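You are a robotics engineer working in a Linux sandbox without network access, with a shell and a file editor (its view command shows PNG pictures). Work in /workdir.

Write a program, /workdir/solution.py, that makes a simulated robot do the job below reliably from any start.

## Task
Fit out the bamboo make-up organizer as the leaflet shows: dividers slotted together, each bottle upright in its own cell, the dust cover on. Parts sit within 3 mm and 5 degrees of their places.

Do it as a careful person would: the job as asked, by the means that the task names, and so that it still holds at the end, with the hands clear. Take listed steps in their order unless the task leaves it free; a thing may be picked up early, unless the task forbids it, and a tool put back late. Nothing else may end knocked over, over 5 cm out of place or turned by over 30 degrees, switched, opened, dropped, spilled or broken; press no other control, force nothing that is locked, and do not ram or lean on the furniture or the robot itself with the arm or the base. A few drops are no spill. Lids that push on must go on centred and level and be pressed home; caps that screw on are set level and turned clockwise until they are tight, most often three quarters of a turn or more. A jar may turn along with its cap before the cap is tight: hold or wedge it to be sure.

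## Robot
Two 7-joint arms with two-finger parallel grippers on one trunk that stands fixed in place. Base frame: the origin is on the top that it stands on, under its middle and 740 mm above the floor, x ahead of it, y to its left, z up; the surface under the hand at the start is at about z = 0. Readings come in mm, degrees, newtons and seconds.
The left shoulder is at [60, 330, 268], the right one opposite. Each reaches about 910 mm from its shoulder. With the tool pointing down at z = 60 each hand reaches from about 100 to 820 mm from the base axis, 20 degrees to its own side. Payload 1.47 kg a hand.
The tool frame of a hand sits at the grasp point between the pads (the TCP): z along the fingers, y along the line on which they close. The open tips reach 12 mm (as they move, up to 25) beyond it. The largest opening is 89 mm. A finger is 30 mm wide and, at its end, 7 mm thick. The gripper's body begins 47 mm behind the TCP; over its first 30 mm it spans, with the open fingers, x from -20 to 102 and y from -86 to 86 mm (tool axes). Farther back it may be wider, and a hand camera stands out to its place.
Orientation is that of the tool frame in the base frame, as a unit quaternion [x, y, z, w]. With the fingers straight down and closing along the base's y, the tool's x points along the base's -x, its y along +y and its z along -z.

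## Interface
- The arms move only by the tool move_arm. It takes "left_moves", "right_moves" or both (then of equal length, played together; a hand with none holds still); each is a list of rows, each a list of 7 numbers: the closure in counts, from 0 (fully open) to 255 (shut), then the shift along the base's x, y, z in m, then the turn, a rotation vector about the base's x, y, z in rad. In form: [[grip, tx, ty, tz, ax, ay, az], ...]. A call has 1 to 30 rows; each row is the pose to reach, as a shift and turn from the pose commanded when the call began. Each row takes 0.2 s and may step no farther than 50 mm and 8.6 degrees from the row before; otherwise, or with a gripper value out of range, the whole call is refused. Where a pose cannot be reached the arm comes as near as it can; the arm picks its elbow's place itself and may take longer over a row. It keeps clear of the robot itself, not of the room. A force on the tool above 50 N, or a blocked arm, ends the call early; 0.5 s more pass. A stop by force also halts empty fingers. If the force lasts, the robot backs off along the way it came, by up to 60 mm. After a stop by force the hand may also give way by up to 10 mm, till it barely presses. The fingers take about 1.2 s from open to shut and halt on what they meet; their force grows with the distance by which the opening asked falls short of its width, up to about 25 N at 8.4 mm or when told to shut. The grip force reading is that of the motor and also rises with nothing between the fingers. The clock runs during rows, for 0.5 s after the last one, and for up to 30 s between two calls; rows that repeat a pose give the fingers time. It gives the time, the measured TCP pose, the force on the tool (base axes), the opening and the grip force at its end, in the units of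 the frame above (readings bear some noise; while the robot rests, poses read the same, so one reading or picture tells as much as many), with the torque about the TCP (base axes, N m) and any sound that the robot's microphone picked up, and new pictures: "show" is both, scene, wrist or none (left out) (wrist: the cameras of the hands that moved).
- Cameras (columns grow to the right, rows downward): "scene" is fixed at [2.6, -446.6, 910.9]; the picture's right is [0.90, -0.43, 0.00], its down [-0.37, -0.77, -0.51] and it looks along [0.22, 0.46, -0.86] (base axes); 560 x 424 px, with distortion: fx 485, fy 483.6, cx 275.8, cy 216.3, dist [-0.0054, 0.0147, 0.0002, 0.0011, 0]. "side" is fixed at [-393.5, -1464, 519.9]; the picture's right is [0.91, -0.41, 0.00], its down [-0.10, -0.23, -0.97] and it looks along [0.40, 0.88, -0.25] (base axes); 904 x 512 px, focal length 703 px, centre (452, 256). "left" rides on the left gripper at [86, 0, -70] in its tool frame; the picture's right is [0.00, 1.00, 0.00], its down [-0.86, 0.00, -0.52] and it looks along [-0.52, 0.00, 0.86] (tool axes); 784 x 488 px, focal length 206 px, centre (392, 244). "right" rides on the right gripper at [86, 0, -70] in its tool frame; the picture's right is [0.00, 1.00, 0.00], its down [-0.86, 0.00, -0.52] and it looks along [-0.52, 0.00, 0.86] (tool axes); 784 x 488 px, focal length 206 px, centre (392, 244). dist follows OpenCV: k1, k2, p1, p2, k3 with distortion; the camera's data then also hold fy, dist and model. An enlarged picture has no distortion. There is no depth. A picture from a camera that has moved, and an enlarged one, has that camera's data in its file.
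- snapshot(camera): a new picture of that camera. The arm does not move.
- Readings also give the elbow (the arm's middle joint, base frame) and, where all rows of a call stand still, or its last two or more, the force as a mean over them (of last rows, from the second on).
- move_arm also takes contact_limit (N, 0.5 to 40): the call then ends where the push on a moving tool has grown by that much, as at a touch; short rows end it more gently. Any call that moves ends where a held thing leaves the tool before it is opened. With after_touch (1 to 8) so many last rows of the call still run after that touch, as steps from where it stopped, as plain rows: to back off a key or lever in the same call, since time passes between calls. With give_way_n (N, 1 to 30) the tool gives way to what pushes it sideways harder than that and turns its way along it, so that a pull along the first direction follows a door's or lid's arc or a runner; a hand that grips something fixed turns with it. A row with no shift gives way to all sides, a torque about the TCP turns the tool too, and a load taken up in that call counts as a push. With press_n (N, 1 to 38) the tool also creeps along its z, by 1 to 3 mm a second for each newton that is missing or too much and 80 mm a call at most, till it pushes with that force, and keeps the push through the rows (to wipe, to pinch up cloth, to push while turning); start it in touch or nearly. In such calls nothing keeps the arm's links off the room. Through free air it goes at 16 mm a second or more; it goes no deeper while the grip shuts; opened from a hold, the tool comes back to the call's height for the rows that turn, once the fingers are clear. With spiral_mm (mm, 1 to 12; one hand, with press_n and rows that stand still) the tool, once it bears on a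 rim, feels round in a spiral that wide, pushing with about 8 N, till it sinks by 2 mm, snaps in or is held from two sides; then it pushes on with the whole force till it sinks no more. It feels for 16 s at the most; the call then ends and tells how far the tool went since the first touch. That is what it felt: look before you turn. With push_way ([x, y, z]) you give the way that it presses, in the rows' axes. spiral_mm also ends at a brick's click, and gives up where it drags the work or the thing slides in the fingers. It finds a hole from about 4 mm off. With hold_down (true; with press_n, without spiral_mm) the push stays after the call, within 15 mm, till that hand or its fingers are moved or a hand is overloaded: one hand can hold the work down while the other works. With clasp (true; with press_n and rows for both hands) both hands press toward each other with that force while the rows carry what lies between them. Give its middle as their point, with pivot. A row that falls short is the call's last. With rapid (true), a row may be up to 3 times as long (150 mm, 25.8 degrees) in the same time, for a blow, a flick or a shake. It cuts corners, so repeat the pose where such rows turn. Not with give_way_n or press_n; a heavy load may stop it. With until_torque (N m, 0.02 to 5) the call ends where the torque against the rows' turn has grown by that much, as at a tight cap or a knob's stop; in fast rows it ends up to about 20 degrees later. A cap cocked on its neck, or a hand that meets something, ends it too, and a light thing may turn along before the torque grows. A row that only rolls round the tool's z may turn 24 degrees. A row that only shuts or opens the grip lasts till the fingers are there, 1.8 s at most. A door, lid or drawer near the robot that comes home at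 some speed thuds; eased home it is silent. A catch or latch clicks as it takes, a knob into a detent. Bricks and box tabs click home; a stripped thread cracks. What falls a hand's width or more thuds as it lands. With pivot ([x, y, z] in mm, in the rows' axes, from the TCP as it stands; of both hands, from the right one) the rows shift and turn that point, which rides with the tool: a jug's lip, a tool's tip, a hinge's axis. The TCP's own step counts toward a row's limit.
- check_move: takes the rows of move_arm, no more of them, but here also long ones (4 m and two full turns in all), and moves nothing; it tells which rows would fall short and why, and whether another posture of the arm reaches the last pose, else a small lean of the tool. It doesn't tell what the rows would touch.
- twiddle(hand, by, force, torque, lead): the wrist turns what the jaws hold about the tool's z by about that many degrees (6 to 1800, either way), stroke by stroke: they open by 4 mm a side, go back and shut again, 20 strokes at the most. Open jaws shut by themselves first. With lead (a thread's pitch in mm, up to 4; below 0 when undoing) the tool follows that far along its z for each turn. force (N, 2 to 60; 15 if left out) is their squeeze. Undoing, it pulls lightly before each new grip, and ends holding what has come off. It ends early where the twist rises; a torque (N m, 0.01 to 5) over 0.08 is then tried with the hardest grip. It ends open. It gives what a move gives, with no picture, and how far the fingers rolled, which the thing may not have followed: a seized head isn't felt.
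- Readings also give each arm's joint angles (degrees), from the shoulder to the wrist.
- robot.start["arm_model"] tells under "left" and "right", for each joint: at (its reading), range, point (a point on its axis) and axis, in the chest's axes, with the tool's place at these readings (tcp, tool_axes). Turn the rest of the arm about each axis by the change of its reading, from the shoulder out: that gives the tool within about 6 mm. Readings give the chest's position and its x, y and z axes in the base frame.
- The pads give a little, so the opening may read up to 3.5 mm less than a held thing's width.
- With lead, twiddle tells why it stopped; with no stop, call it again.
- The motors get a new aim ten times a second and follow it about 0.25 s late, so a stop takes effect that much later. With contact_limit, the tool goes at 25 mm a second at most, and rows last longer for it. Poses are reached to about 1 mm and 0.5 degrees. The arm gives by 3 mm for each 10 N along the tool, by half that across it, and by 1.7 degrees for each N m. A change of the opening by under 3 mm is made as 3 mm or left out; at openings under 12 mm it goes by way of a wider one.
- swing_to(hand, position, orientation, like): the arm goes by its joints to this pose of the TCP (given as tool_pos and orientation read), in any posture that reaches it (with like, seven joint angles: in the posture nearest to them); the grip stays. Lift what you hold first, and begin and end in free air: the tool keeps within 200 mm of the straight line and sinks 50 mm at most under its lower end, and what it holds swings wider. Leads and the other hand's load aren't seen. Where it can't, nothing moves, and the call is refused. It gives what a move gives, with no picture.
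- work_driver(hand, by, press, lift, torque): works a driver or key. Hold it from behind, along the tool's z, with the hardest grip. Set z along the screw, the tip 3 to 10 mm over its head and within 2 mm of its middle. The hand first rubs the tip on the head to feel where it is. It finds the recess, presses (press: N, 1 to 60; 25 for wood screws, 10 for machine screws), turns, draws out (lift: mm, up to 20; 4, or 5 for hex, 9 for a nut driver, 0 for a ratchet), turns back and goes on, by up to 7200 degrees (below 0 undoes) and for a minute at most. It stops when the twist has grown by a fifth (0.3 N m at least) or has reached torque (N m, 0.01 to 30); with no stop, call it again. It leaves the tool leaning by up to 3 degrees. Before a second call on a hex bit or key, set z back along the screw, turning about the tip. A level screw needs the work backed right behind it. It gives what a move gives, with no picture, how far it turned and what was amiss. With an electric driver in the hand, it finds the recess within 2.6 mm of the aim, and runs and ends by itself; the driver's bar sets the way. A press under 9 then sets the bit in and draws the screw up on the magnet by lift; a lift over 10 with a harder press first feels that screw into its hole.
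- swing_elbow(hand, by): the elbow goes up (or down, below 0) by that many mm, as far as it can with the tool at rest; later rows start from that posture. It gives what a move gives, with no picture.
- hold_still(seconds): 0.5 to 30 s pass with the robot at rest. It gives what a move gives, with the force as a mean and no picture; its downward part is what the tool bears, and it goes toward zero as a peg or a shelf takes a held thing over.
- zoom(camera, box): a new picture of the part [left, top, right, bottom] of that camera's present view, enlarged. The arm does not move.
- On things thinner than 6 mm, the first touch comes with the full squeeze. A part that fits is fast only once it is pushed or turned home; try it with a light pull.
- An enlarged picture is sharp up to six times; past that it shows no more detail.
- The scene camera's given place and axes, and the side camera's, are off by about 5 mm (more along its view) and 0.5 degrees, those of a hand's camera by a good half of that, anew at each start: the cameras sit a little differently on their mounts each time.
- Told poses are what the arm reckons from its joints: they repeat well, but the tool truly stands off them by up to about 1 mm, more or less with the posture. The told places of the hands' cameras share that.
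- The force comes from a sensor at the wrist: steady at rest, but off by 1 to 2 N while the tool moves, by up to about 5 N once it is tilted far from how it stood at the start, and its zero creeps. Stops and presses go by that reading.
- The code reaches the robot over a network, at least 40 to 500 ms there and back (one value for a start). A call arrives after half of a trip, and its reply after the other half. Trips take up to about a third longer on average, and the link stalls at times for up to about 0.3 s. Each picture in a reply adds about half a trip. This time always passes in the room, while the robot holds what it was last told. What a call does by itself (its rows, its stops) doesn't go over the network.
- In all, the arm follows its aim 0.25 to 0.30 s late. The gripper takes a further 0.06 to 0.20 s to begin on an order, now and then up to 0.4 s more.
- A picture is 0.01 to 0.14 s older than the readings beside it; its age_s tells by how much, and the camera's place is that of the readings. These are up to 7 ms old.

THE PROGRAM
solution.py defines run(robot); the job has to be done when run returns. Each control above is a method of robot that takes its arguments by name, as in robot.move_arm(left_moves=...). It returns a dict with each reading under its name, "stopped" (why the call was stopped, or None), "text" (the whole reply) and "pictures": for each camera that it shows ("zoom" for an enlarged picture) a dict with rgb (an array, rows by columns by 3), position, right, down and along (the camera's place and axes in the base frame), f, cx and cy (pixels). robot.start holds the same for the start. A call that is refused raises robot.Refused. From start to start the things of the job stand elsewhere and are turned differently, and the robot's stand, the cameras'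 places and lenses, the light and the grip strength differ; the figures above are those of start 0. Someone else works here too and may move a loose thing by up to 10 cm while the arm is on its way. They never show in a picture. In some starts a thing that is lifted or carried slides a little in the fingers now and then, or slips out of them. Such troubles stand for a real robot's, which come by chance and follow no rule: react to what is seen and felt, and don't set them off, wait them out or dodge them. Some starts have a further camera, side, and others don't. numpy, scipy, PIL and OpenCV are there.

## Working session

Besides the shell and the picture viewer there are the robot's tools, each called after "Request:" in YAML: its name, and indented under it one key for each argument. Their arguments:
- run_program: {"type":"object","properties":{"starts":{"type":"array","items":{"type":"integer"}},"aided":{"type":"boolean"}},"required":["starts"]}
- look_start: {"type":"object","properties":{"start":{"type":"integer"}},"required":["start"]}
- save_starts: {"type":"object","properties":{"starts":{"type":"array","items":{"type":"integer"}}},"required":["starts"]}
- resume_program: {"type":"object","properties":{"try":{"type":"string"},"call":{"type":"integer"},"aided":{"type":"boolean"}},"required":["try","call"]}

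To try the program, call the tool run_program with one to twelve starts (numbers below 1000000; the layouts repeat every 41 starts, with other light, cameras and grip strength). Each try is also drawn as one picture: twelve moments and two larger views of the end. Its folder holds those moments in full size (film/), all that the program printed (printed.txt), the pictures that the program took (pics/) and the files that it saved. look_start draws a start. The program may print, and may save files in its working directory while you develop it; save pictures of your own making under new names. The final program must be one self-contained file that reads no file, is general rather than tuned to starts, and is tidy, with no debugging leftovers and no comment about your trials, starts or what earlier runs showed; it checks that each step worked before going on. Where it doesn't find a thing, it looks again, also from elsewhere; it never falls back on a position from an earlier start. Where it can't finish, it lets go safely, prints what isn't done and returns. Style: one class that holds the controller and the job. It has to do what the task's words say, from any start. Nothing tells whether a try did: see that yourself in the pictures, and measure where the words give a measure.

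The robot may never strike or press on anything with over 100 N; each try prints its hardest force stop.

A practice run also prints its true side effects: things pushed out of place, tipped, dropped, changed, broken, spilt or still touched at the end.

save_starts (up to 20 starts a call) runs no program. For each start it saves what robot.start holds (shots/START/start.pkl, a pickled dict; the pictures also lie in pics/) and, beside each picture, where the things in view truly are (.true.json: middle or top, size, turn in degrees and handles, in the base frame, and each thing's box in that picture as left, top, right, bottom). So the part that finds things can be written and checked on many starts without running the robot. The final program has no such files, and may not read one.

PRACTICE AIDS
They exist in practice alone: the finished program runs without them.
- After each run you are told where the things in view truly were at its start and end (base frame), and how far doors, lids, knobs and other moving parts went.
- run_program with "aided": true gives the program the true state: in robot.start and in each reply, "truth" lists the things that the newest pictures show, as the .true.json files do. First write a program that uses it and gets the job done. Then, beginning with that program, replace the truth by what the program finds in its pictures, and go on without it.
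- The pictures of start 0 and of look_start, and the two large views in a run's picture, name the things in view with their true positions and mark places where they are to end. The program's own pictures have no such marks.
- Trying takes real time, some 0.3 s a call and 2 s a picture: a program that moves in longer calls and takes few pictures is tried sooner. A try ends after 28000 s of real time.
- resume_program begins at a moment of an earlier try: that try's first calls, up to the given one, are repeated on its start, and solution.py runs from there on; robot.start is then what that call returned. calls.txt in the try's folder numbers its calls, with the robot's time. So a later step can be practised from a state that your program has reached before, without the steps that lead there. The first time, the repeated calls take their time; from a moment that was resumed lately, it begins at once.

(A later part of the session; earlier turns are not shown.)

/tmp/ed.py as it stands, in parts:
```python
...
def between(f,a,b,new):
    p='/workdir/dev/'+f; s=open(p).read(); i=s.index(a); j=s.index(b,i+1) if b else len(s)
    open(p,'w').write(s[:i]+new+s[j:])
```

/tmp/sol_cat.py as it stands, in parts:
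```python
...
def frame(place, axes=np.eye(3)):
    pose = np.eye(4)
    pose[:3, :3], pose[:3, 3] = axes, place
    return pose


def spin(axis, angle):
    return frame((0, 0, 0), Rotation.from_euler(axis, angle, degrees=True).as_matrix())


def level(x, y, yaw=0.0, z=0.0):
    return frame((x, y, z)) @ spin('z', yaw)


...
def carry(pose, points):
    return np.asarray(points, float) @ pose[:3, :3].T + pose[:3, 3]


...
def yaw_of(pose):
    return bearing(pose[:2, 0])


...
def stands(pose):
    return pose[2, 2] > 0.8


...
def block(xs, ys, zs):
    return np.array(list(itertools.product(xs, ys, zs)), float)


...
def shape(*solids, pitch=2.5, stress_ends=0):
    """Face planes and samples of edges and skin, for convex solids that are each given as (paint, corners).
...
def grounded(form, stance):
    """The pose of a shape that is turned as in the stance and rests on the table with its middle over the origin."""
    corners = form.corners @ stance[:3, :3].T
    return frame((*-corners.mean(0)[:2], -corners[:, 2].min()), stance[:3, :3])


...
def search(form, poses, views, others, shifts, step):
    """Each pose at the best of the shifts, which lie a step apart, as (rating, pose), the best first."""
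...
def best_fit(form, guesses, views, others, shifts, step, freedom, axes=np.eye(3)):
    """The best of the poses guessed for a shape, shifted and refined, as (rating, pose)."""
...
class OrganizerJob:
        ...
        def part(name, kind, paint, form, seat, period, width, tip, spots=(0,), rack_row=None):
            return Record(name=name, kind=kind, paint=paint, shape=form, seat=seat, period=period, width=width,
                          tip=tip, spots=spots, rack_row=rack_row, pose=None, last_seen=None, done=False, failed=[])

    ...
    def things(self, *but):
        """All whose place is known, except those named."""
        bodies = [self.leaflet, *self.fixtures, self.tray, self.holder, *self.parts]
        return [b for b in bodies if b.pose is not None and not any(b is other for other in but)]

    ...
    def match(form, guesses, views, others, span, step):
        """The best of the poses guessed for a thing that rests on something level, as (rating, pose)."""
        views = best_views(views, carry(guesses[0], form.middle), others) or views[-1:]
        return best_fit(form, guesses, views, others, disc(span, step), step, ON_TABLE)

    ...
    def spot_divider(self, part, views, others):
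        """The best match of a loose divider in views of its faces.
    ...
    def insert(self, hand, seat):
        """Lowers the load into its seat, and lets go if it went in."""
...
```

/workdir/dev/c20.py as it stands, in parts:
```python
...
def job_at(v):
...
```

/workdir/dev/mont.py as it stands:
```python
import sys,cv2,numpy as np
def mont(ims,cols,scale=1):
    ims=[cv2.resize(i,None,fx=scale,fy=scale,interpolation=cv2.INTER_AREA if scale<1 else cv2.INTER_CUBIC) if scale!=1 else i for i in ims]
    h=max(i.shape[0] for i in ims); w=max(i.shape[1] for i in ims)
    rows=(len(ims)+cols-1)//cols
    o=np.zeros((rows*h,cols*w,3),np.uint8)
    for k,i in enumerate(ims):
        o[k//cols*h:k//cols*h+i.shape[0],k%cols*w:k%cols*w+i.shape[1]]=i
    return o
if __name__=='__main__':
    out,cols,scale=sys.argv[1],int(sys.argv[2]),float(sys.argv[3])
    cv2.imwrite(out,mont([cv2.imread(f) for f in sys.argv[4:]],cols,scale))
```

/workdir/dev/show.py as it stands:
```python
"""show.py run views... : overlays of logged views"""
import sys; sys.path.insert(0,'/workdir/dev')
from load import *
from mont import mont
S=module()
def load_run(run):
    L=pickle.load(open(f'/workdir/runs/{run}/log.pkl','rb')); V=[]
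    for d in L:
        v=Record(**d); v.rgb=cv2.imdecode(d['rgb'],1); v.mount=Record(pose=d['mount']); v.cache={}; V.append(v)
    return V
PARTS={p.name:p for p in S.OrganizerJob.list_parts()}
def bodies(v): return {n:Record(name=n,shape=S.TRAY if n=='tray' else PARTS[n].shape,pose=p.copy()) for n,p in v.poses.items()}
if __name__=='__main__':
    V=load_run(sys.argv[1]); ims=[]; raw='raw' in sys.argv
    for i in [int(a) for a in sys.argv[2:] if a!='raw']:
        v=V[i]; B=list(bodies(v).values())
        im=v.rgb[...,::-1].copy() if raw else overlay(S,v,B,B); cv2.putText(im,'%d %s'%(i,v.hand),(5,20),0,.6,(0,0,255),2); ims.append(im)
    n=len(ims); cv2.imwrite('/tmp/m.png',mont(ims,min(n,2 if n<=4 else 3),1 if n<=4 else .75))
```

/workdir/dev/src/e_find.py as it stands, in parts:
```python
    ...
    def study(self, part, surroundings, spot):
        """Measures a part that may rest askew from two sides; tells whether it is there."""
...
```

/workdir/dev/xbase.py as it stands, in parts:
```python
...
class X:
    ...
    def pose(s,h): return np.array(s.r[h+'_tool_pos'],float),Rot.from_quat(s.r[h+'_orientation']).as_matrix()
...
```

View /tmp/m.png

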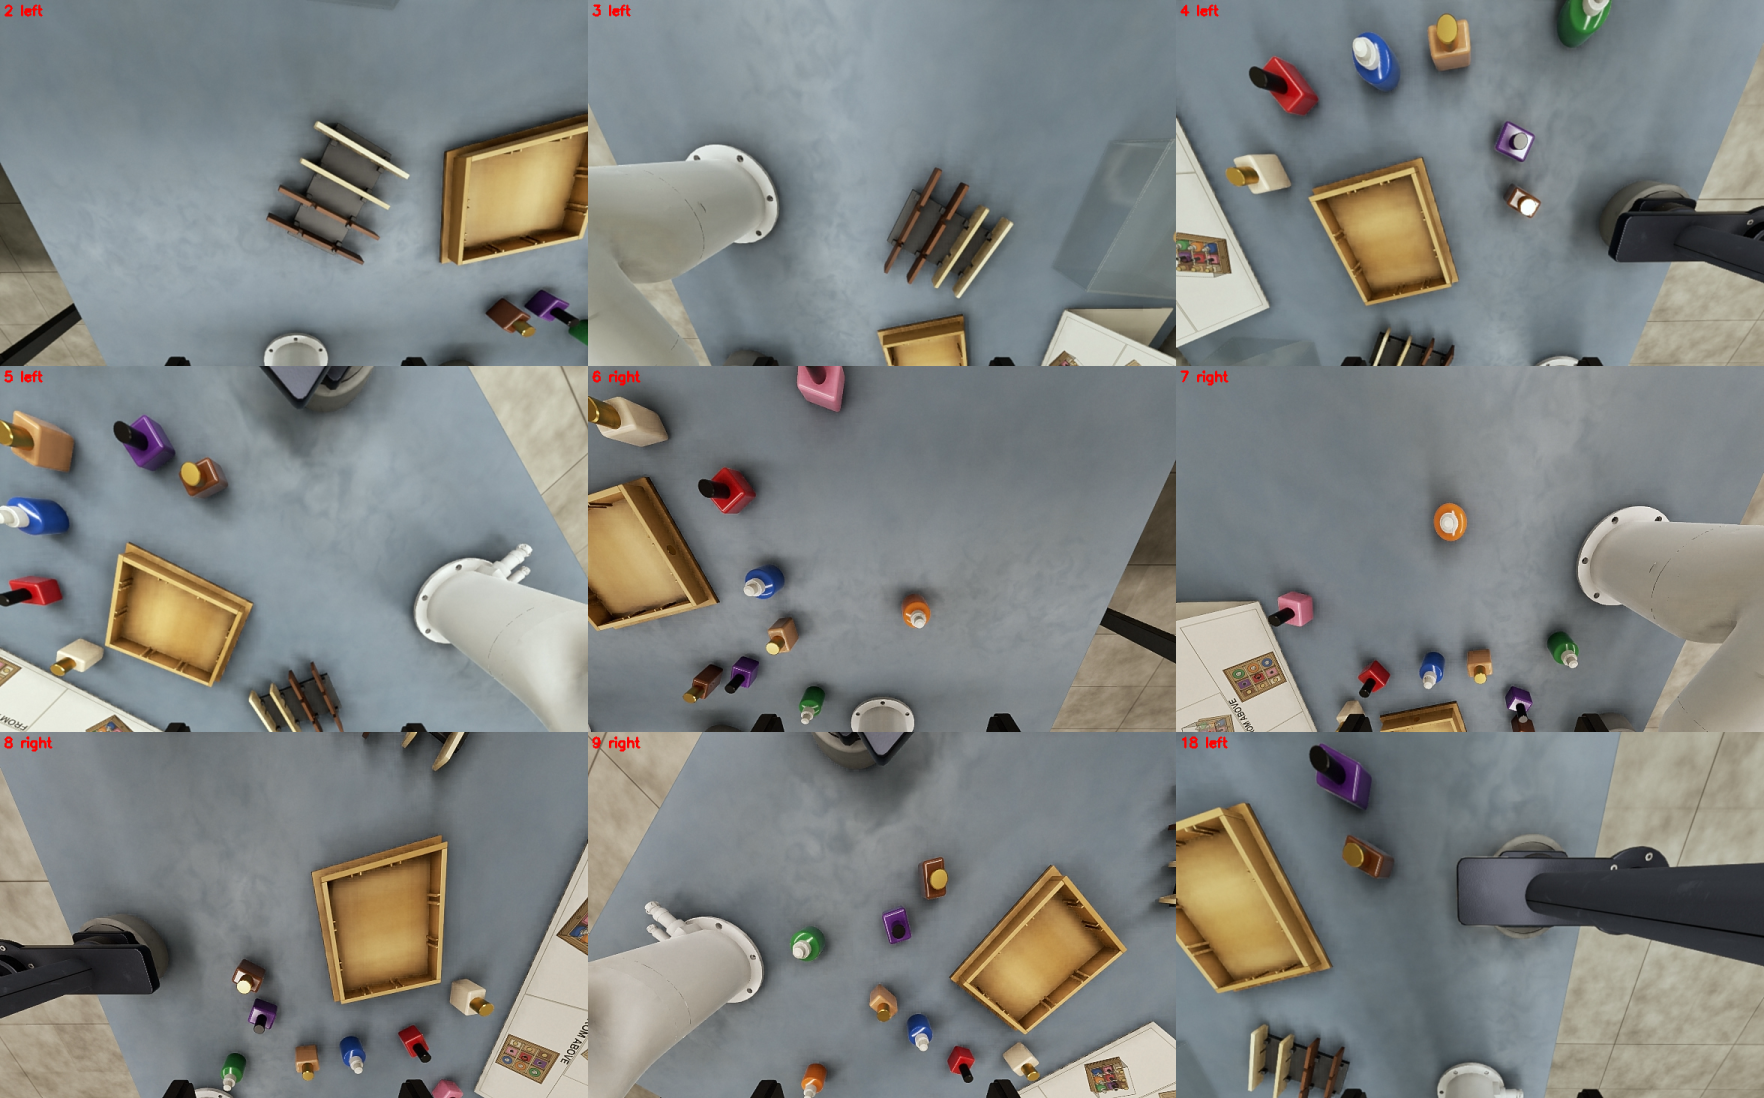

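```bash
cd /workdir && grep -h "find dust cover" runs/02[0-48]*/log.txt | awk '{for(i=1;i<=NF;i++) if($i=="cover") print $(i+1)}' | sort | tr '\n' ' '; echo; grep -h "recheck dust cover" runs/02[0-48]*/log.txt | awk '{for(i=1;i<=NF;i++) if($i=="cover") print $(i+1)}' | sort | tr '\n' ' '; echo; grep -c "find dust cover" runs/02[0-48]*/log.txt | grep -v ":1$"; cat > dev/c21.py <<'E'
import sys,json,glob; sys.path.insert(0,'/workdir/dev')
import numpy as np
for s in range(40):
    T={}
    for f in glob.glob(f'/workdir/shots/{s}/pics/*.true.json'):
        d=json.load(open(f)); d=d if isinstance(d,list) else d.get('things',d)
        for t in d: T.setdefault(t['name'],t)
    c=T.get('clear dust cover'); l=T.get('organizer leaflet')
    B=np.array([t['centre'][:2] for n,t in T.items() if 'bottle' in n])
    print(s, c and c['centre'][:2], l and (l['centre'][:2], l['yaw']), B.min(0), B.max(0))
E
python3 dev/c21.py
```

```text
0.37 0.47 0.55 0.60 0.62 0.64 0.66 0.67 0.69 0.69 0.70 0.70 0.70 0.71 0.71 0.71 0.73 0.73 0.74 0.74 0.74 0.75 0.75 0.75 0.77 0.77 0.77 0.78 0.78 0.78 0.78 0.78 0.78 0.79 0.79 0.80 0.82 0.82 0.82 0.82 0.83 0.84 
0.17 0.23 0.40 0.47 0.48 0.50 0.50 0.50 0.51 0.51 0.51 0.51 0.51 0.51 0.52 0.52 0.52 0.52 0.52 0.52 0.53 0.53 0.53 0.53 0.54 0.54 0.54 0.54 0.54 0.55 0.55 0.55 0.55 0.55 0.55 0.55 0.55 0.56 0.56 0.56 0.56 0.56 0.56 0.57 0.57 0.57 0.57 0.57 0.57 0.57 0.57 0.57 0.58 0.58 0.58 0.58 0.59 0.59 0.59 0.59 0.59 0.59 0.59 0.59 0.59 0.59 0.59 0.59 0.59 0.59 0.59 0.59 0.60 0.60 0.60 0.60 0.60 0.61 0.61 0.62 0.62 0.62 0.62 0.63 0.63 0.63 0.65 0.66 
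runs/020_start42/log.txt:0
runs/020_start43/log.txt:0
runs/020_start45/log.txt:0
runs/020_start53/log.txt:0
runs/020_start63/log.txt:0
runs/020_start67/log.txt:0
runs/020_start75/log.txt:0
runs/020_start77/log.txt:0
runs/021_start64/log.txt:2
runs/023_start0/log.txt:3
runs/023_start42/log.txt:2
runs/023_start45/log.txt:2
runs/023_start46/log.txt:2
runs/023_start52/log.txt:3
runs/023_start60/log.txt:3
runs/024_start63/log.txt:2
runs/028_start85/log.txt:2
0 [527.0, 297.0] None [ 173. -398.] [531.  43.]
1 [573.0, 305.0] ([691.0, -103.0], -87.0) [ 186. -375.] [512.  -8.]
2 [627.0, 404.0] None [ 162. -294.] [501. 118.]
3 [625.0, 304.0] ([690.0, -64.0], -89.0) [ 127. -378.] [533. -30.]
4 [507.0, 365.0] None [ 157. -375.] [551.   1.]
5 [566.0, 190.0] None [ 119. -445.] [511. -46.]
6 [491.0, 408.0] ([671.0, 96.0], -91.0) [  82. -179.] [512. 104.]
7 [559.0, 232.0] None [ 183. -416.] [546. -51.]
8 [478.0, 311.0] None [ 137. -332.] [552. 136.]
9 [548.0, 388.0] ([644.0, -12.0], -91.0) [  49. -314.] [490.  89.]
10 [496.0, 318.0] None [ 176. -269.] [524.  26.]
11 [539.0, 226.0] None [  51. -415.] [425. -29.]
12 [449.0, 298.0] ([628.0, -90.0], -91.0) [ 113. -277.] [473. 134.]
13 [503.0, 280.0] None [  53. -368.] [534.  59.]
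14 [540.0, 319.0] None [ 170. -300.] [518. 144.]
15 [494.0, 212.0] ([664.0, -209.0], -91.0) [ 149. -415.] [508.  31.]
16 [517.0, 267.0] None [ 137. -334.] [507.  73.]
17 [550.0, 456.0] ([656.0, 102.0], -96.0) [ 140. -290.] [471. 179.]
18 [489.0, 388.0] ([674.0, -5.0], -88.0) [ 130. -313.] [491. 222.]
19 [568.0, 306.0] None [  78. -430.] [ 492. -103.]
20 [435.0, 537.0] ([688.0, 19.0], -91.0) [ 149. -141.] [547. 101.]
21 [509.0, 426.0] ([664.0, 10.0], -86.0) [  50. -335.] [449.  96.]
22 [332.0, 171.0] ([658.0, 26.0], -47.0) [ 209. -535.] [581.  10.]
23 [491.0, 365.0] ([694.0, 40.0], -90.0) [ 132. -278.] [528. 218.]
24 [505.0, 208.0] ([701.0, -142.0], -90.0) [ 169. -377.] [539.  69.]
25 [403.0, 377.0] ([589.0, -129.0], -91.0) [  28. -410.] [433. -97.]
26 [446.0, 289.0] ([537.0, -60.0], -89.0) [ -34. -344.] [369.  27.]
27 [511.0, 478.0] None [ 104. -165.] [544. 249.]
28 [544.0, 323.0] ([679.0, -113.0], -88.0) [  67. -335.] [479.  71.]
29 [500.0, 362.0] None [ 138. -286.] [482. 201.]
30 [534.0, 187.0] ([695.0, -165.0], -90.0) [  97. -358.] [545.  -2.]
31 [603.0, 320.0] ([667.0, -52.0], -82.0) [  69. -393.] [471.  77.]
32 [477.0, 342.0] ([698.0, -25.0], -90.0) [ 132. -316.] [429.  97.]
33 [478.0, 136.0] None [ 126. -512.] [509. -79.]
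34 [431.0, 410.0] ([613.0, -6.0], -90.0) [  57. -416.] [463.  50.]
35 [563.0, 251.0] None [  50. -431.] [428.  61.]
36 [416.0, 252.0] ([625.0, -75.0], -93.0) [  -4. -417.] [504. -16.]
37 [481.0, 417.0] None [ 104. -273.] [484. 161.]
38 [473.0, 264.0] ([648.0, -144.0], -91.0) [ 122. -372.] [472.  -3.]
39 [499.0, 415.0] None [ 142. -266.] [487.  21.]
```

```bash
cd /workdir && python3 dev/show.py 028_start79 45 46 47 49 51 52
```

```text
(no output)
```

View /tmp/m.png

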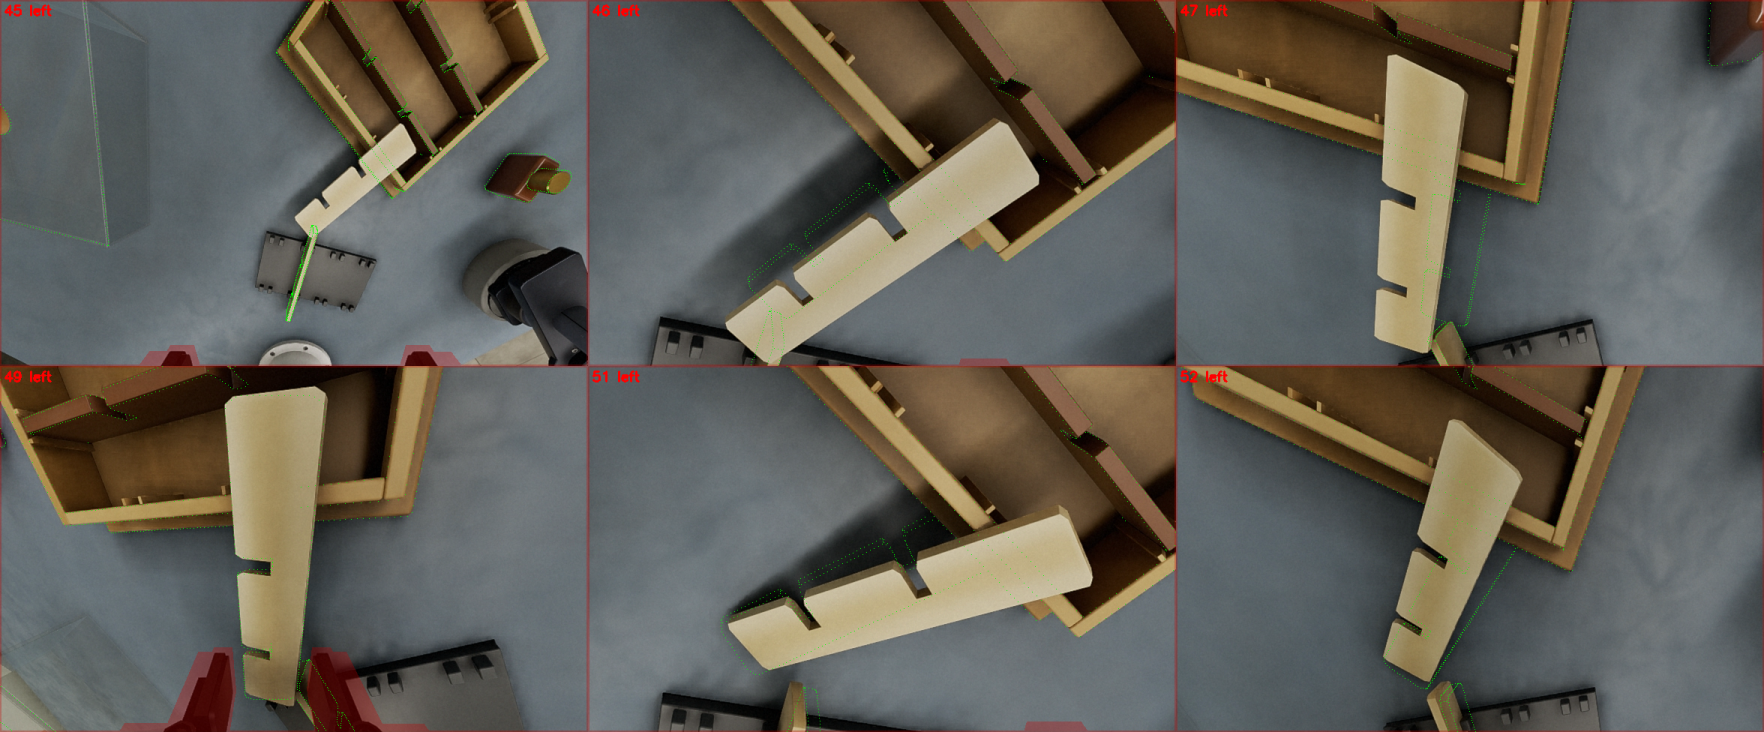

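```bash
cd /workdir && cat dev/c20.py; grep -c "true study" runs/02[58]*/log.txt; grep "true study" runs/025_start0/log.txt | head -5; ls dev
```

```text
"""offline re-find of dropped parts"""
import sys,re,glob,ast,time; sys.path.insert(0,'/workdir/dev')
from show import *
from numpy.linalg import norm,inv
def job_at(v):
    J=S.OrganizerJob.__new__(S.OrganizerJob); J.parts=J.list_parts()
    J.hands=[Record(name=n,side=s,shoulder=np.array([60.,330*s,268]),load=None) for n,s in(('left',1),('right',-1))]
    J.fixtures=[Record(shape=S.POST,pose=np.eye(4))]+[Record(shape=S.PILLAR,pose=S.frame(h.shoulder*(1,1,0))) for h in J.hands]
    J.leaflet=Record(shape=S.LEAFLET,pose=v.leaflet); J.tray=Record(shape=S.TRAY,pose=v.poses['tray']); J.holder=Record(shape=S.HOLDER,pose=v.holder); J.table=v.table
    for p in J.parts:
        p.pose=v.poses.get(p.name)
        if p.name not in v.racked: p.rack_row=None
    return J
def cases(pattern='023_*'):
    for d in sorted(glob.glob('/workdir/runs/'+pattern)):
        run=d.split('/')[-1]; V=None
        for l in open(d+'/log.txt'):
            m=re.match(r'.*\|v(\d+)\] landed (.*) from \[(.*?)\] (-?\d+) (\[.*)',l)
            if m:
                V=V or load_run(run)
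                yield run,V,int(m[1]),m[2],S.level(*map(float,m[3].split()),int(m[4]),100),ast.literal_eval(m[5])
if __name__=='__main__':
  want=sys.argv[1] if len(sys.argv)>1 else ''; ok=0;n=0
  for run,V,i,name,last,ts in cases():
    if not re.search(want,name): continue
    J=job_at(V[i]); p=[p for p in J.parts if p.name==name][0]; p.last_seen=last; p.pose=None
    t0=time.process_time(); score,pose=J.spot_fallen(p,[V[i]],J.things(p))
    c=S.carry(pose,p.shape.middle); t=min(ts,key=lambda t:norm(c-t[0]))
    dy=S.wrap(S.yaw_of(pose)-t[1],p.period) if p.period and t[2]<20 else 0
    good=norm(c-t[0])<9 and abs(dy)<12 and S.stands(pose)==(t[2]<35); ok+=good; n+=1
    if not good or score<.6: print(run[4:],i,name,'%.2f'%score,(c-t[0]).round(),'dyaw %.0f'%dy,'tilt',t[2],S.stands(pose),'GOOD' if good else '','%.1fs'%(time.process_time()-t0))
    V[i].cache.clear()
  print(ok,n)
runs/025_start0/log.txt:6
runs/025_start42/log.txt:7
runs/025_start45/log.txt:3
runs/025_start46/log.txt:4
runs/025_start52/log.txt:5
runs/025_start60/log.txt:10
runs/028_start61/log.txt:0
runs/028_start79/log.txt:3
runs/028_start80/log.txt:0
runs/028_start83/log.txt:0
runs/028_start84/log.txt:2
runs/028_start85/log.txt:9
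runs/028_start86/log.txt:0
runs/028_start87/log.txt:0
[ 185|c99|v23]   true study [-0.15  1.17 -0.15] yaw 0.02 tilt 90 89.40
[ 276|c155|v28]   true study [-0.01 -0.74 -0.42] yaw 0.23 tilt 0 0.04
[ 391|c242|v43]   true study [ 0.06 -0.66 -0.9 ] yaw -0.21 tilt 0 0.35
[ 494|c328|v58]   true study [0.06 0.78 0.09] yaw -0.01 tilt 90 94.63
[ 579|c379|v63]   true study [-0.08  0.11 -0.41] yaw 0.25 tilt 0 0.03
build.py
c1.py
c10.py
c11.py
c12.py
c13.py
c14.py
c15.py
c16.py
c2.py
c20.py
c21.py
c3.py
c4.py
c5.py
c6.py
c7.py
c8.py
c9.py
debug.py
e1.py
e2.py
e3.py
e4.py
e5.py
ed.py
g1.py
g2.py
g3.py
g4.py
geo.py
inj.py
inj2.py
inj3.py
load.py
mont.py
s1.py
seg.sh
show.py
src
src_015
src_020
src_023
src_026
src_027
stats.py
truth.pkl
x1.py
x2.py
x3.py
x4.py
x5.py
xbase.py
```

```bash
cd /workdir && cat > dev/c22.py <<'E'
"""offline divider studies"""
import sys,re,glob,time; sys.path.insert(0,'/workdir/dev')
from c20 import *
def studies():
    for d in sorted(glob.glob('/workdir/runs/02[58]_*')+glob.glob('/workdir/runs/03*')):
        run=d.split('/')[-1]; V=None; name=None; n=0
        for l in open(d+'/log.txt'):
            m=re.search(r'(?:find|plan|recheck) ((?:long|short) divider \d|\w+ \w+)',l)
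            if m: name=m[1]
            m=re.match(r'.*\|v(\d+)\] study',l)
            if m and 'divider' in name:
                n+=1
                if run=='028_start85' and n>1: continue
                V=V or load_run(run); yield run,V,int(m[1]),name
if __name__=='__main__':
  errs=[]
  for run,V,i,name in studies():
    J=job_at(V[i]); p=[p for p in J.parts if p.name==name][0]
    if p.pose is None: continue
    t0=time.process_time(); score,pose=J.spot_divider(p,V[i-1:i+1],J.things(p))
    c=S.carry(pose,p.shape.middle); ts=[t for t in V[i].truth if name.split()[0] in t['name'] and 'divider' in t['name']]
    t=min(ts,key=lambda t:norm(c-t['centre'])); z=S.carry(pose,p.shape.corners)[:,2]
    tilt=np.degrees(np.arccos(pose[2,2].clip(-1,1))); e=[*(t['centre']-c)@S.spin('z',S.yaw_of(pose))[:3,:3],tilt-t['tilt']]
    errs.append(np.abs(e))
    if norm(e[:3])>1.9 or abs(e[3])>3.5 or score<.68: print(run[:3]+run[9:],i,name,'%.2f'%score,np.round(e,1),'tilt',t['tilt'],t['foot_top_z'],np.round([z.min(),z.max()]),'%.1fs'%(time.process_time()-t0))
    V[i].cache.clear(); V[i-1].cache.clear()
  print(len(errs),np.median(errs,0).round(2),np.percentile(errs,85,axis=0).round(2))
E
time python3 dev/c22.py
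```

```text
0250 23 long divider 1 0.78 [ 0.2 -1.5 -1.2 20. ] tilt 90 [0.0, 5.0] [-4. 12.] 5.2s
02546 38 long divider 2 0.63 [ 0.1 -1.6  0.1 -1.8] tilt 10 [3.0, 53.0] [ 2. 54.] 5.7s
02552 23 long divider 1 0.77 [-1.   1.3 -1.1  0.2] tilt 0 [0.0, 30.0] [ 1. 31.] 5.8s
02552 38 long divider 2 0.68 [-0.5  1.3 -0.3 -0.3] tilt 8 [2.0, 53.0] [ 3. 54.] 5.9s
02560 54 short divider 1 0.84 [ -0.4   0.2  -2.9 -20. ] tilt 90 [0.0, 5.0] [-2. 14.] 5.9s
02560 58 short divider 1 0.85 [ -0.2  -0.2  -0.1 -19.8] tilt 90 [0.0, 5.0] [-5. 11.] 5.7s
02560 62 short divider 1 0.85 [  0.3  -0.1  -1.  -20. ] tilt 90 [0.0, 5.0] [-4. 12.] 5.6s
02560 66 short divider 1 0.86 [ -0.1  -0.4  -1.9 -20. ] tilt 90 [0.0, 5.0] [-4. 14.] 5.7s
02560 70 short divider 1 0.86 [  0.3   0.2  -1.  -20.1] tilt 90 [0.0, 5.0] [-4. 12.] 5.6s
02560 74 short divider 1 0.83 [ -0.1   0.   -1.  -20. ] tilt 90 [0.0, 5.0] [-4. 12.] 5.6s
02879 44 short divider 1 0.33 [43.1 -2.7 19.9  0. ] tilt 90 [38.0, 43.0] [14. 29.] 6.7s
02879 47 short divider 1 0.73 [-0.1 -0.3  2.1 20. ] tilt 90 [38.0, 43.0] [30. 48.] 6.5s
02879 52 short divider 1 0.63 [ 0.4 -0.2  3.6 13.9] tilt 95 [0.0, 52.0] [-4. 48.] 6.7s
41 [0.27 0.37 0.72 0.1 ] [ 0.7   1.22  1.25 19.96]
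real	4m8.514s
user	4m5.880s
sys	0m1.887s
```

```bash
cd /workdir/dev && python3 - <<'E'
from ed import *
between('src/e_find.py', "    def spot_divider(", "    def study(", '''    def spot_divider(self, part, views, others):
        """The best match of a loose divider in views of its faces.

        It may stand or lie, askew or not, which its outline shows; its notches then show which way round it is.
        """
        form, middle = part.shape, frame(part.shape.middle)
        start = level(*carry(part.pose, form.middle)[:2], yaw_of(part.pose))
        axes = start[:3, :3]
        guesses = [start @ grounded(form, spin('ZYX', turn))
                   for turn in block(range(-6, 7, 3), range(-28, 29, 4), (0, 90))]
        shifts = block(range(-12, 13, 4), range(-21, 22, 3), range(0, 43, 3)) @ axes.T
        _, pose = best_fit(form, guesses, views, others, shifts, 3, (4, 4, 4, 10, 4, 4), axes)
        flips = [np.eye(4)] + [spin(axis, 180) for axis in ('z' if stands(pose) else 'xyz')]
        shifts = block(range(-18, 19), (-1, 0, 1), (-1, 0, 1)) @ pose[:3, :3].T
        return max((best_fit(form, [pose @ middle @ flip @ inv(middle)], views, others, shifts, 1,
                             (2, 2, 2, 4, 2, 2), axes) for flip in flips), key=first_of)

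''')
E
cd .. && cat dev/ed.py && time python3 dev/c22.py
```

```text
import re
def sub(f,a,b,n=1):
    p='/workdir/dev/'+f; s=open(p).read()
    assert s.count(a)>=1,(f,a[:60]); assert n!=1 or s.count(a)==1,('many',f,a[:60])
    open(p,'w').write(s.replace(a,b))
def between(f,a,b,new):
    p='/workdir/dev/'+f; s=open(p).read(); i=s.index(a); j=s.index(b,i+1) if b else len(s)
    open(p,'w').write(s[:i]+new+s[j:])
02552 23 long divider 1 0.77 [-1.   1.4 -1.2  0.3] tilt 0 [0.0, 30.0] [ 1. 31.] 12.9s
02560 54 short divider 1 0.90 [-0.4  0.2 -0.5 -3.6] tilt 90 [0.0, 5.0] [0. 7.] 14.4s
02560 70 short divider 1 0.88 [ 0.4  0.2 -0.5 -5.7] tilt 90 [0.0, 5.0] [-1.  7.] 13.8s
02879 44 short divider 1 0.45 [45.  -0.2  1.1  0. ] tilt 90 [38.0, 43.0] [35. 45.] 14.1s
41 [0.31 0.32 0.57 0.22] [0.7  0.74 1.09 0.98]
real	9m22.494s
user	9m29.053s
sys	0m19.733s
```

```bash
cd /workdir && grep -B7 -A9 "NOT PICKED" runs/028_start87/log.txt | cut -c1-200; echo; sed -n '/plan brown found/,/plan pink/p' runs/028_start84/log.txt | cut -c1-250; grep -A14 REVIEW runs/028_start83/log.txt | cut -c1-150 | head -5; grep -B3 REVIEW runs/028_start83/log.txt | cut -c1-150
```

```text
[ 534|c365|v65] ease left 1.5 1.5:-0.2,-0.8,1.7 1.5:-4.4,0.1,9.3
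[ 539|c368|v66] tray 0.77 0.89 [ 0.21  0.18 -0.05]
[ 539|c369|v67] seated 0.66 [ 1.51  0.43 -0.82  0.46 -0.83  0.18]
[ 540|c372|v67] plan beige foundation right spot 0.00 tilt -0.00 rolls -22.48 35.95 room 48.47 18.53
[ 544|c375|v68] recheck beige foundation 0.74 [-0.19 -0.93 -4.89]
[ 554|c382|v69] recheck beige foundation 0.71 [-0.17  0.5   4.01]
[ 554|c382|v69] not gripped None
[ 557|c384|v69] NOT PICKED beige foundation
[ 560|c387|v70] recheck beige foundation 0.70 [0.46 0.59 1.1 ]
[ 562|c390|v70] plan beige foundation right spot 0.00 tilt 0.00 rolls -67.29 -9.05 room 48.56 10.01
[ 566|c393|v71] recheck beige foundation 0.74 [ 0.01 -0.13  0.6 ]
[ 577|c400|v72] recheck beige foundation 0.76 [-0.16 -0.29 -1.18]
[ 579|c401|v72] grip 18.90 [-130.   11.  141.  155.  -12.   34.   75.]
[ 579|c402|v73] load 0.70 [ 0.07  0.34  0.03 -0.42  0.13  1.04]
[ 579|c402|v73]   true load [-0.93 -1.85 -0.01] yaw 0.63 tilt 0 gap 18.90
[ 585|c406|v74] tray 0.74 0.80 [-0.89 -0.01  0.06]
[ 585|c407|v75]   slid? -0.00 [-1.03  0.    1.38 -0.03  0.13  0.02]
--
[ 608|c424|v78] tray 0.74 0.77 [ 0.04 -0.11  0.  ]
[ 608|c425|v79] seated 0.61 [ 0.39 -0.14 -1.32  0.32 -0.76  1.01]
[ 610|c427|v79]   check: right (row 10: the arm would meet the robot's body; short by 0.0 mm and 7.0 degrees; another posture of t
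[ 610|c429|v79] plan brown foundation right spot 5.20 tilt -12.00 rolls 5.09 -39.74 room 57.00 12.89
[ 614|c432|v80] recheck brown foundation 0.73 [ 0.05 -0.23 -0.65]
[ 625|c439|v81] recheck brown foundation 0.69 [ -0.4    0.34 -15.89]
[ 625|c439|v81] not gripped None
[ 628|c441|v81] NOT PICKED brown foundation
[ 630|c444|v82] recheck brown foundation 0.75 [ 0.32 -0.17 12.78]
[ 632|c446|v82]   check: right (row 9: the arm would meet the robot's body; short by 12.0 mm and 2.0 degrees; another posture of t
[ 632|c449|v82] plan brown foundation right spot 6.62 tilt -22.00 rolls -23.25 -76.88 room 40.18 8.20
[ 637|c452|v83] recheck brown foundation 0.77 [-0.51  0.24  3.67]
[ 648|c459|v84] recheck brown foundation 0.75 [-0.22  0.03 -1.22]
[ 650|c460|v84] grip 18.90 [-104.   47.  143.  175.  -17.   68.   38.]
[ 650|c461|v85] load 0.77 [-0.46  0.63  0.34  1.12 -0.39  2.99]
[ 650|c461|v85]   true load [ 1.89 -1.15 -0.87] yaw -0.32 tilt 0 gap 18.90
[ 656|c465|v86] tray 0.63 0.92 [-0.35 -0.33 -0.14]

[ 637|c485|v86] plan brown foundation right spot 0.00 tilt -0.00 rolls -18.68 29.97 room 48.15 10.00
[ 641|c488|v87] recheck brown foundation 0.73 [ 0.06 -0.23  2.48]
[ 645|c491|v88] recheck brown foundation 0.72 [-0.64  0.85 -0.92]
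[ 647|c492|v88] grip 18.70 [-15.   8.  32. 136.  -7.  38.  21.]
[ 647|c493|v89] load 0.68 [ 1.14 -0.35  0.06 -0.16 -0.43 -0.59]
[ 647|c493|v89]   true load [-0.02  0.04 -0.05] yaw -4.32 tilt 0 gap 18.70
[ 653|c497|v90] tray 0.82 1.00 [-0.05 -0.32  0.07]
[ 653|c498|v91]   slid? 0.03 [-5.91  0.12  4.03 -0.08  3.59  5.42]
[ 653|c498|v91] load 0.63 [ 0.1  -0.21  0.05 -0.22 -0.06  3.19]
[ 653|c498|v91]   true load [-0.23  0.19  0.19] yaw -3.67 tilt 1 gap 18.70
[ 658|c501|v92] tray 0.81 0.99 [-0.01 -0.06 -0.12]
[ 658|c502|v93]   slid? 0.03 [-2.93  0.3   1.88 -0.04  2.06  2.79]
[ 658|c502|v93] load 0.46 [-0.28  0.08  0.03 -0.02  0.04  0.1 ]
[ 658|c502|v93]   true load [ 0.18  0.58 -0.74] yaw -3.55 tilt 1 gap 18.70
[ 672|c513|v93] ease left 0.2 0.2:0.7,0.2,2.3 0.2:-0.3,-0.8,5.6
[ 676|c516|v94] tray 0.80 0.99 [-0.11  0.16  0.06]
[ 676|c517|v95] seated 0.53 [ 1.5  -0.49 -0.64  0.05  0.07 -3.42]
[ 677|c520|v95] plan pink lacquer right spot 0.00 tilt -0.00 rolls 28.61 43.67 room 21.74 8.14
[ 838|c668|v143] REVIEW green serum
[ 838|c669|v144] tray 0.75 1.00 [ 0.04  0.04 -0.02]
[ 838|c670|v145] seated 0.83 [ 0.07  0.7   1.12 -0.03 -0.09  1.79]
[ 853|c678|v145] plan dust cover left spot 0.00 tilt -0.00 rolls -40.51 26.85 room 93.00 14.67
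[ 862|c682|v146] recheck dust cover 0.59 [-0.36  1.33 -0.24]
[ 838|c668|v143] seated 0.62 [ 1.7   0.24  1.24  0.3  -0.28 -0.93]
[ 838|c668|v143] seated 0.69 [-0.28  0.68  1.88  0.21 -0.02  0.82]
[ 838|c668|v143] seated 0.76 [ 0.43  1.28  1.98  0.23 -0.33  1.75]
[ 838|c668|v143] REVIEW green serum
```

```bash
cd /workdir && cat > dev/c23.py <<'E'
import re,glob,collections,numpy as np
rows=[]
for d in sorted(glob.glob('/workdir/runs/02[148]_*')):
    name=None;cur=[];rc=[]
    for l in open(d+'/log.txt'):
        m=re.search(r'\] plan (\w+ (?:foundation|lacquer|serum|divider|cover))',l)
        if m: name=m[1];cur=[];rc=[]; tilt=re.search(r'tilt (\S+)',l)[1]
        m=re.search(r'v(\d+)\]\s+true load .* yaw (\S+)',l)
        if m: cur.append(float(m[2])); v=m[1]
        m=re.search(r'seated (\S+) \[(.*)\]',l)
        if m and cur and name.split()[1] in('foundation','lacquer'):
            rows.append((d[-11:],v,name,tilt,cur,float(m[2].split()[5]))); cur=[]
by=collections.defaultdict(list)
for r in rows: by[r[2]].append((r[4][0],r[4][-1]))
for k,v in by.items():
    v=np.array(v); print(k,len(v),'rms first/last',np.sqrt((v**2).mean(0)).round(2),'max',abs(v).max(0))
for r in rows:
    if abs(r[4][-1])>2: print(r)
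E
python3 dev/c23.py; python3 dev/show.py 028_start84 87 88 89 91 93 95
```

```text
cream foundation 21 rms first/last [1.08 0.43] max [4.13 1.21]
beige foundation 21 rms first/last [0.74 0.34] max [1.6  0.69]
brown foundation 19 rms first/last [1.84 1.06] max [5.33 3.55]
pink lacquer 19 rms first/last [0.4  0.38] max [0.82 0.76]
red lacquer 19 rms first/last [0.98 0.6 ] max [2.86 1.86]
purple lacquer 19 rms first/last [0.88 0.36] max [2.86 0.62]
('028_start84', '93', 'brown foundation', '-0.00', [-4.32, -3.67, -3.55], -3.42)
```

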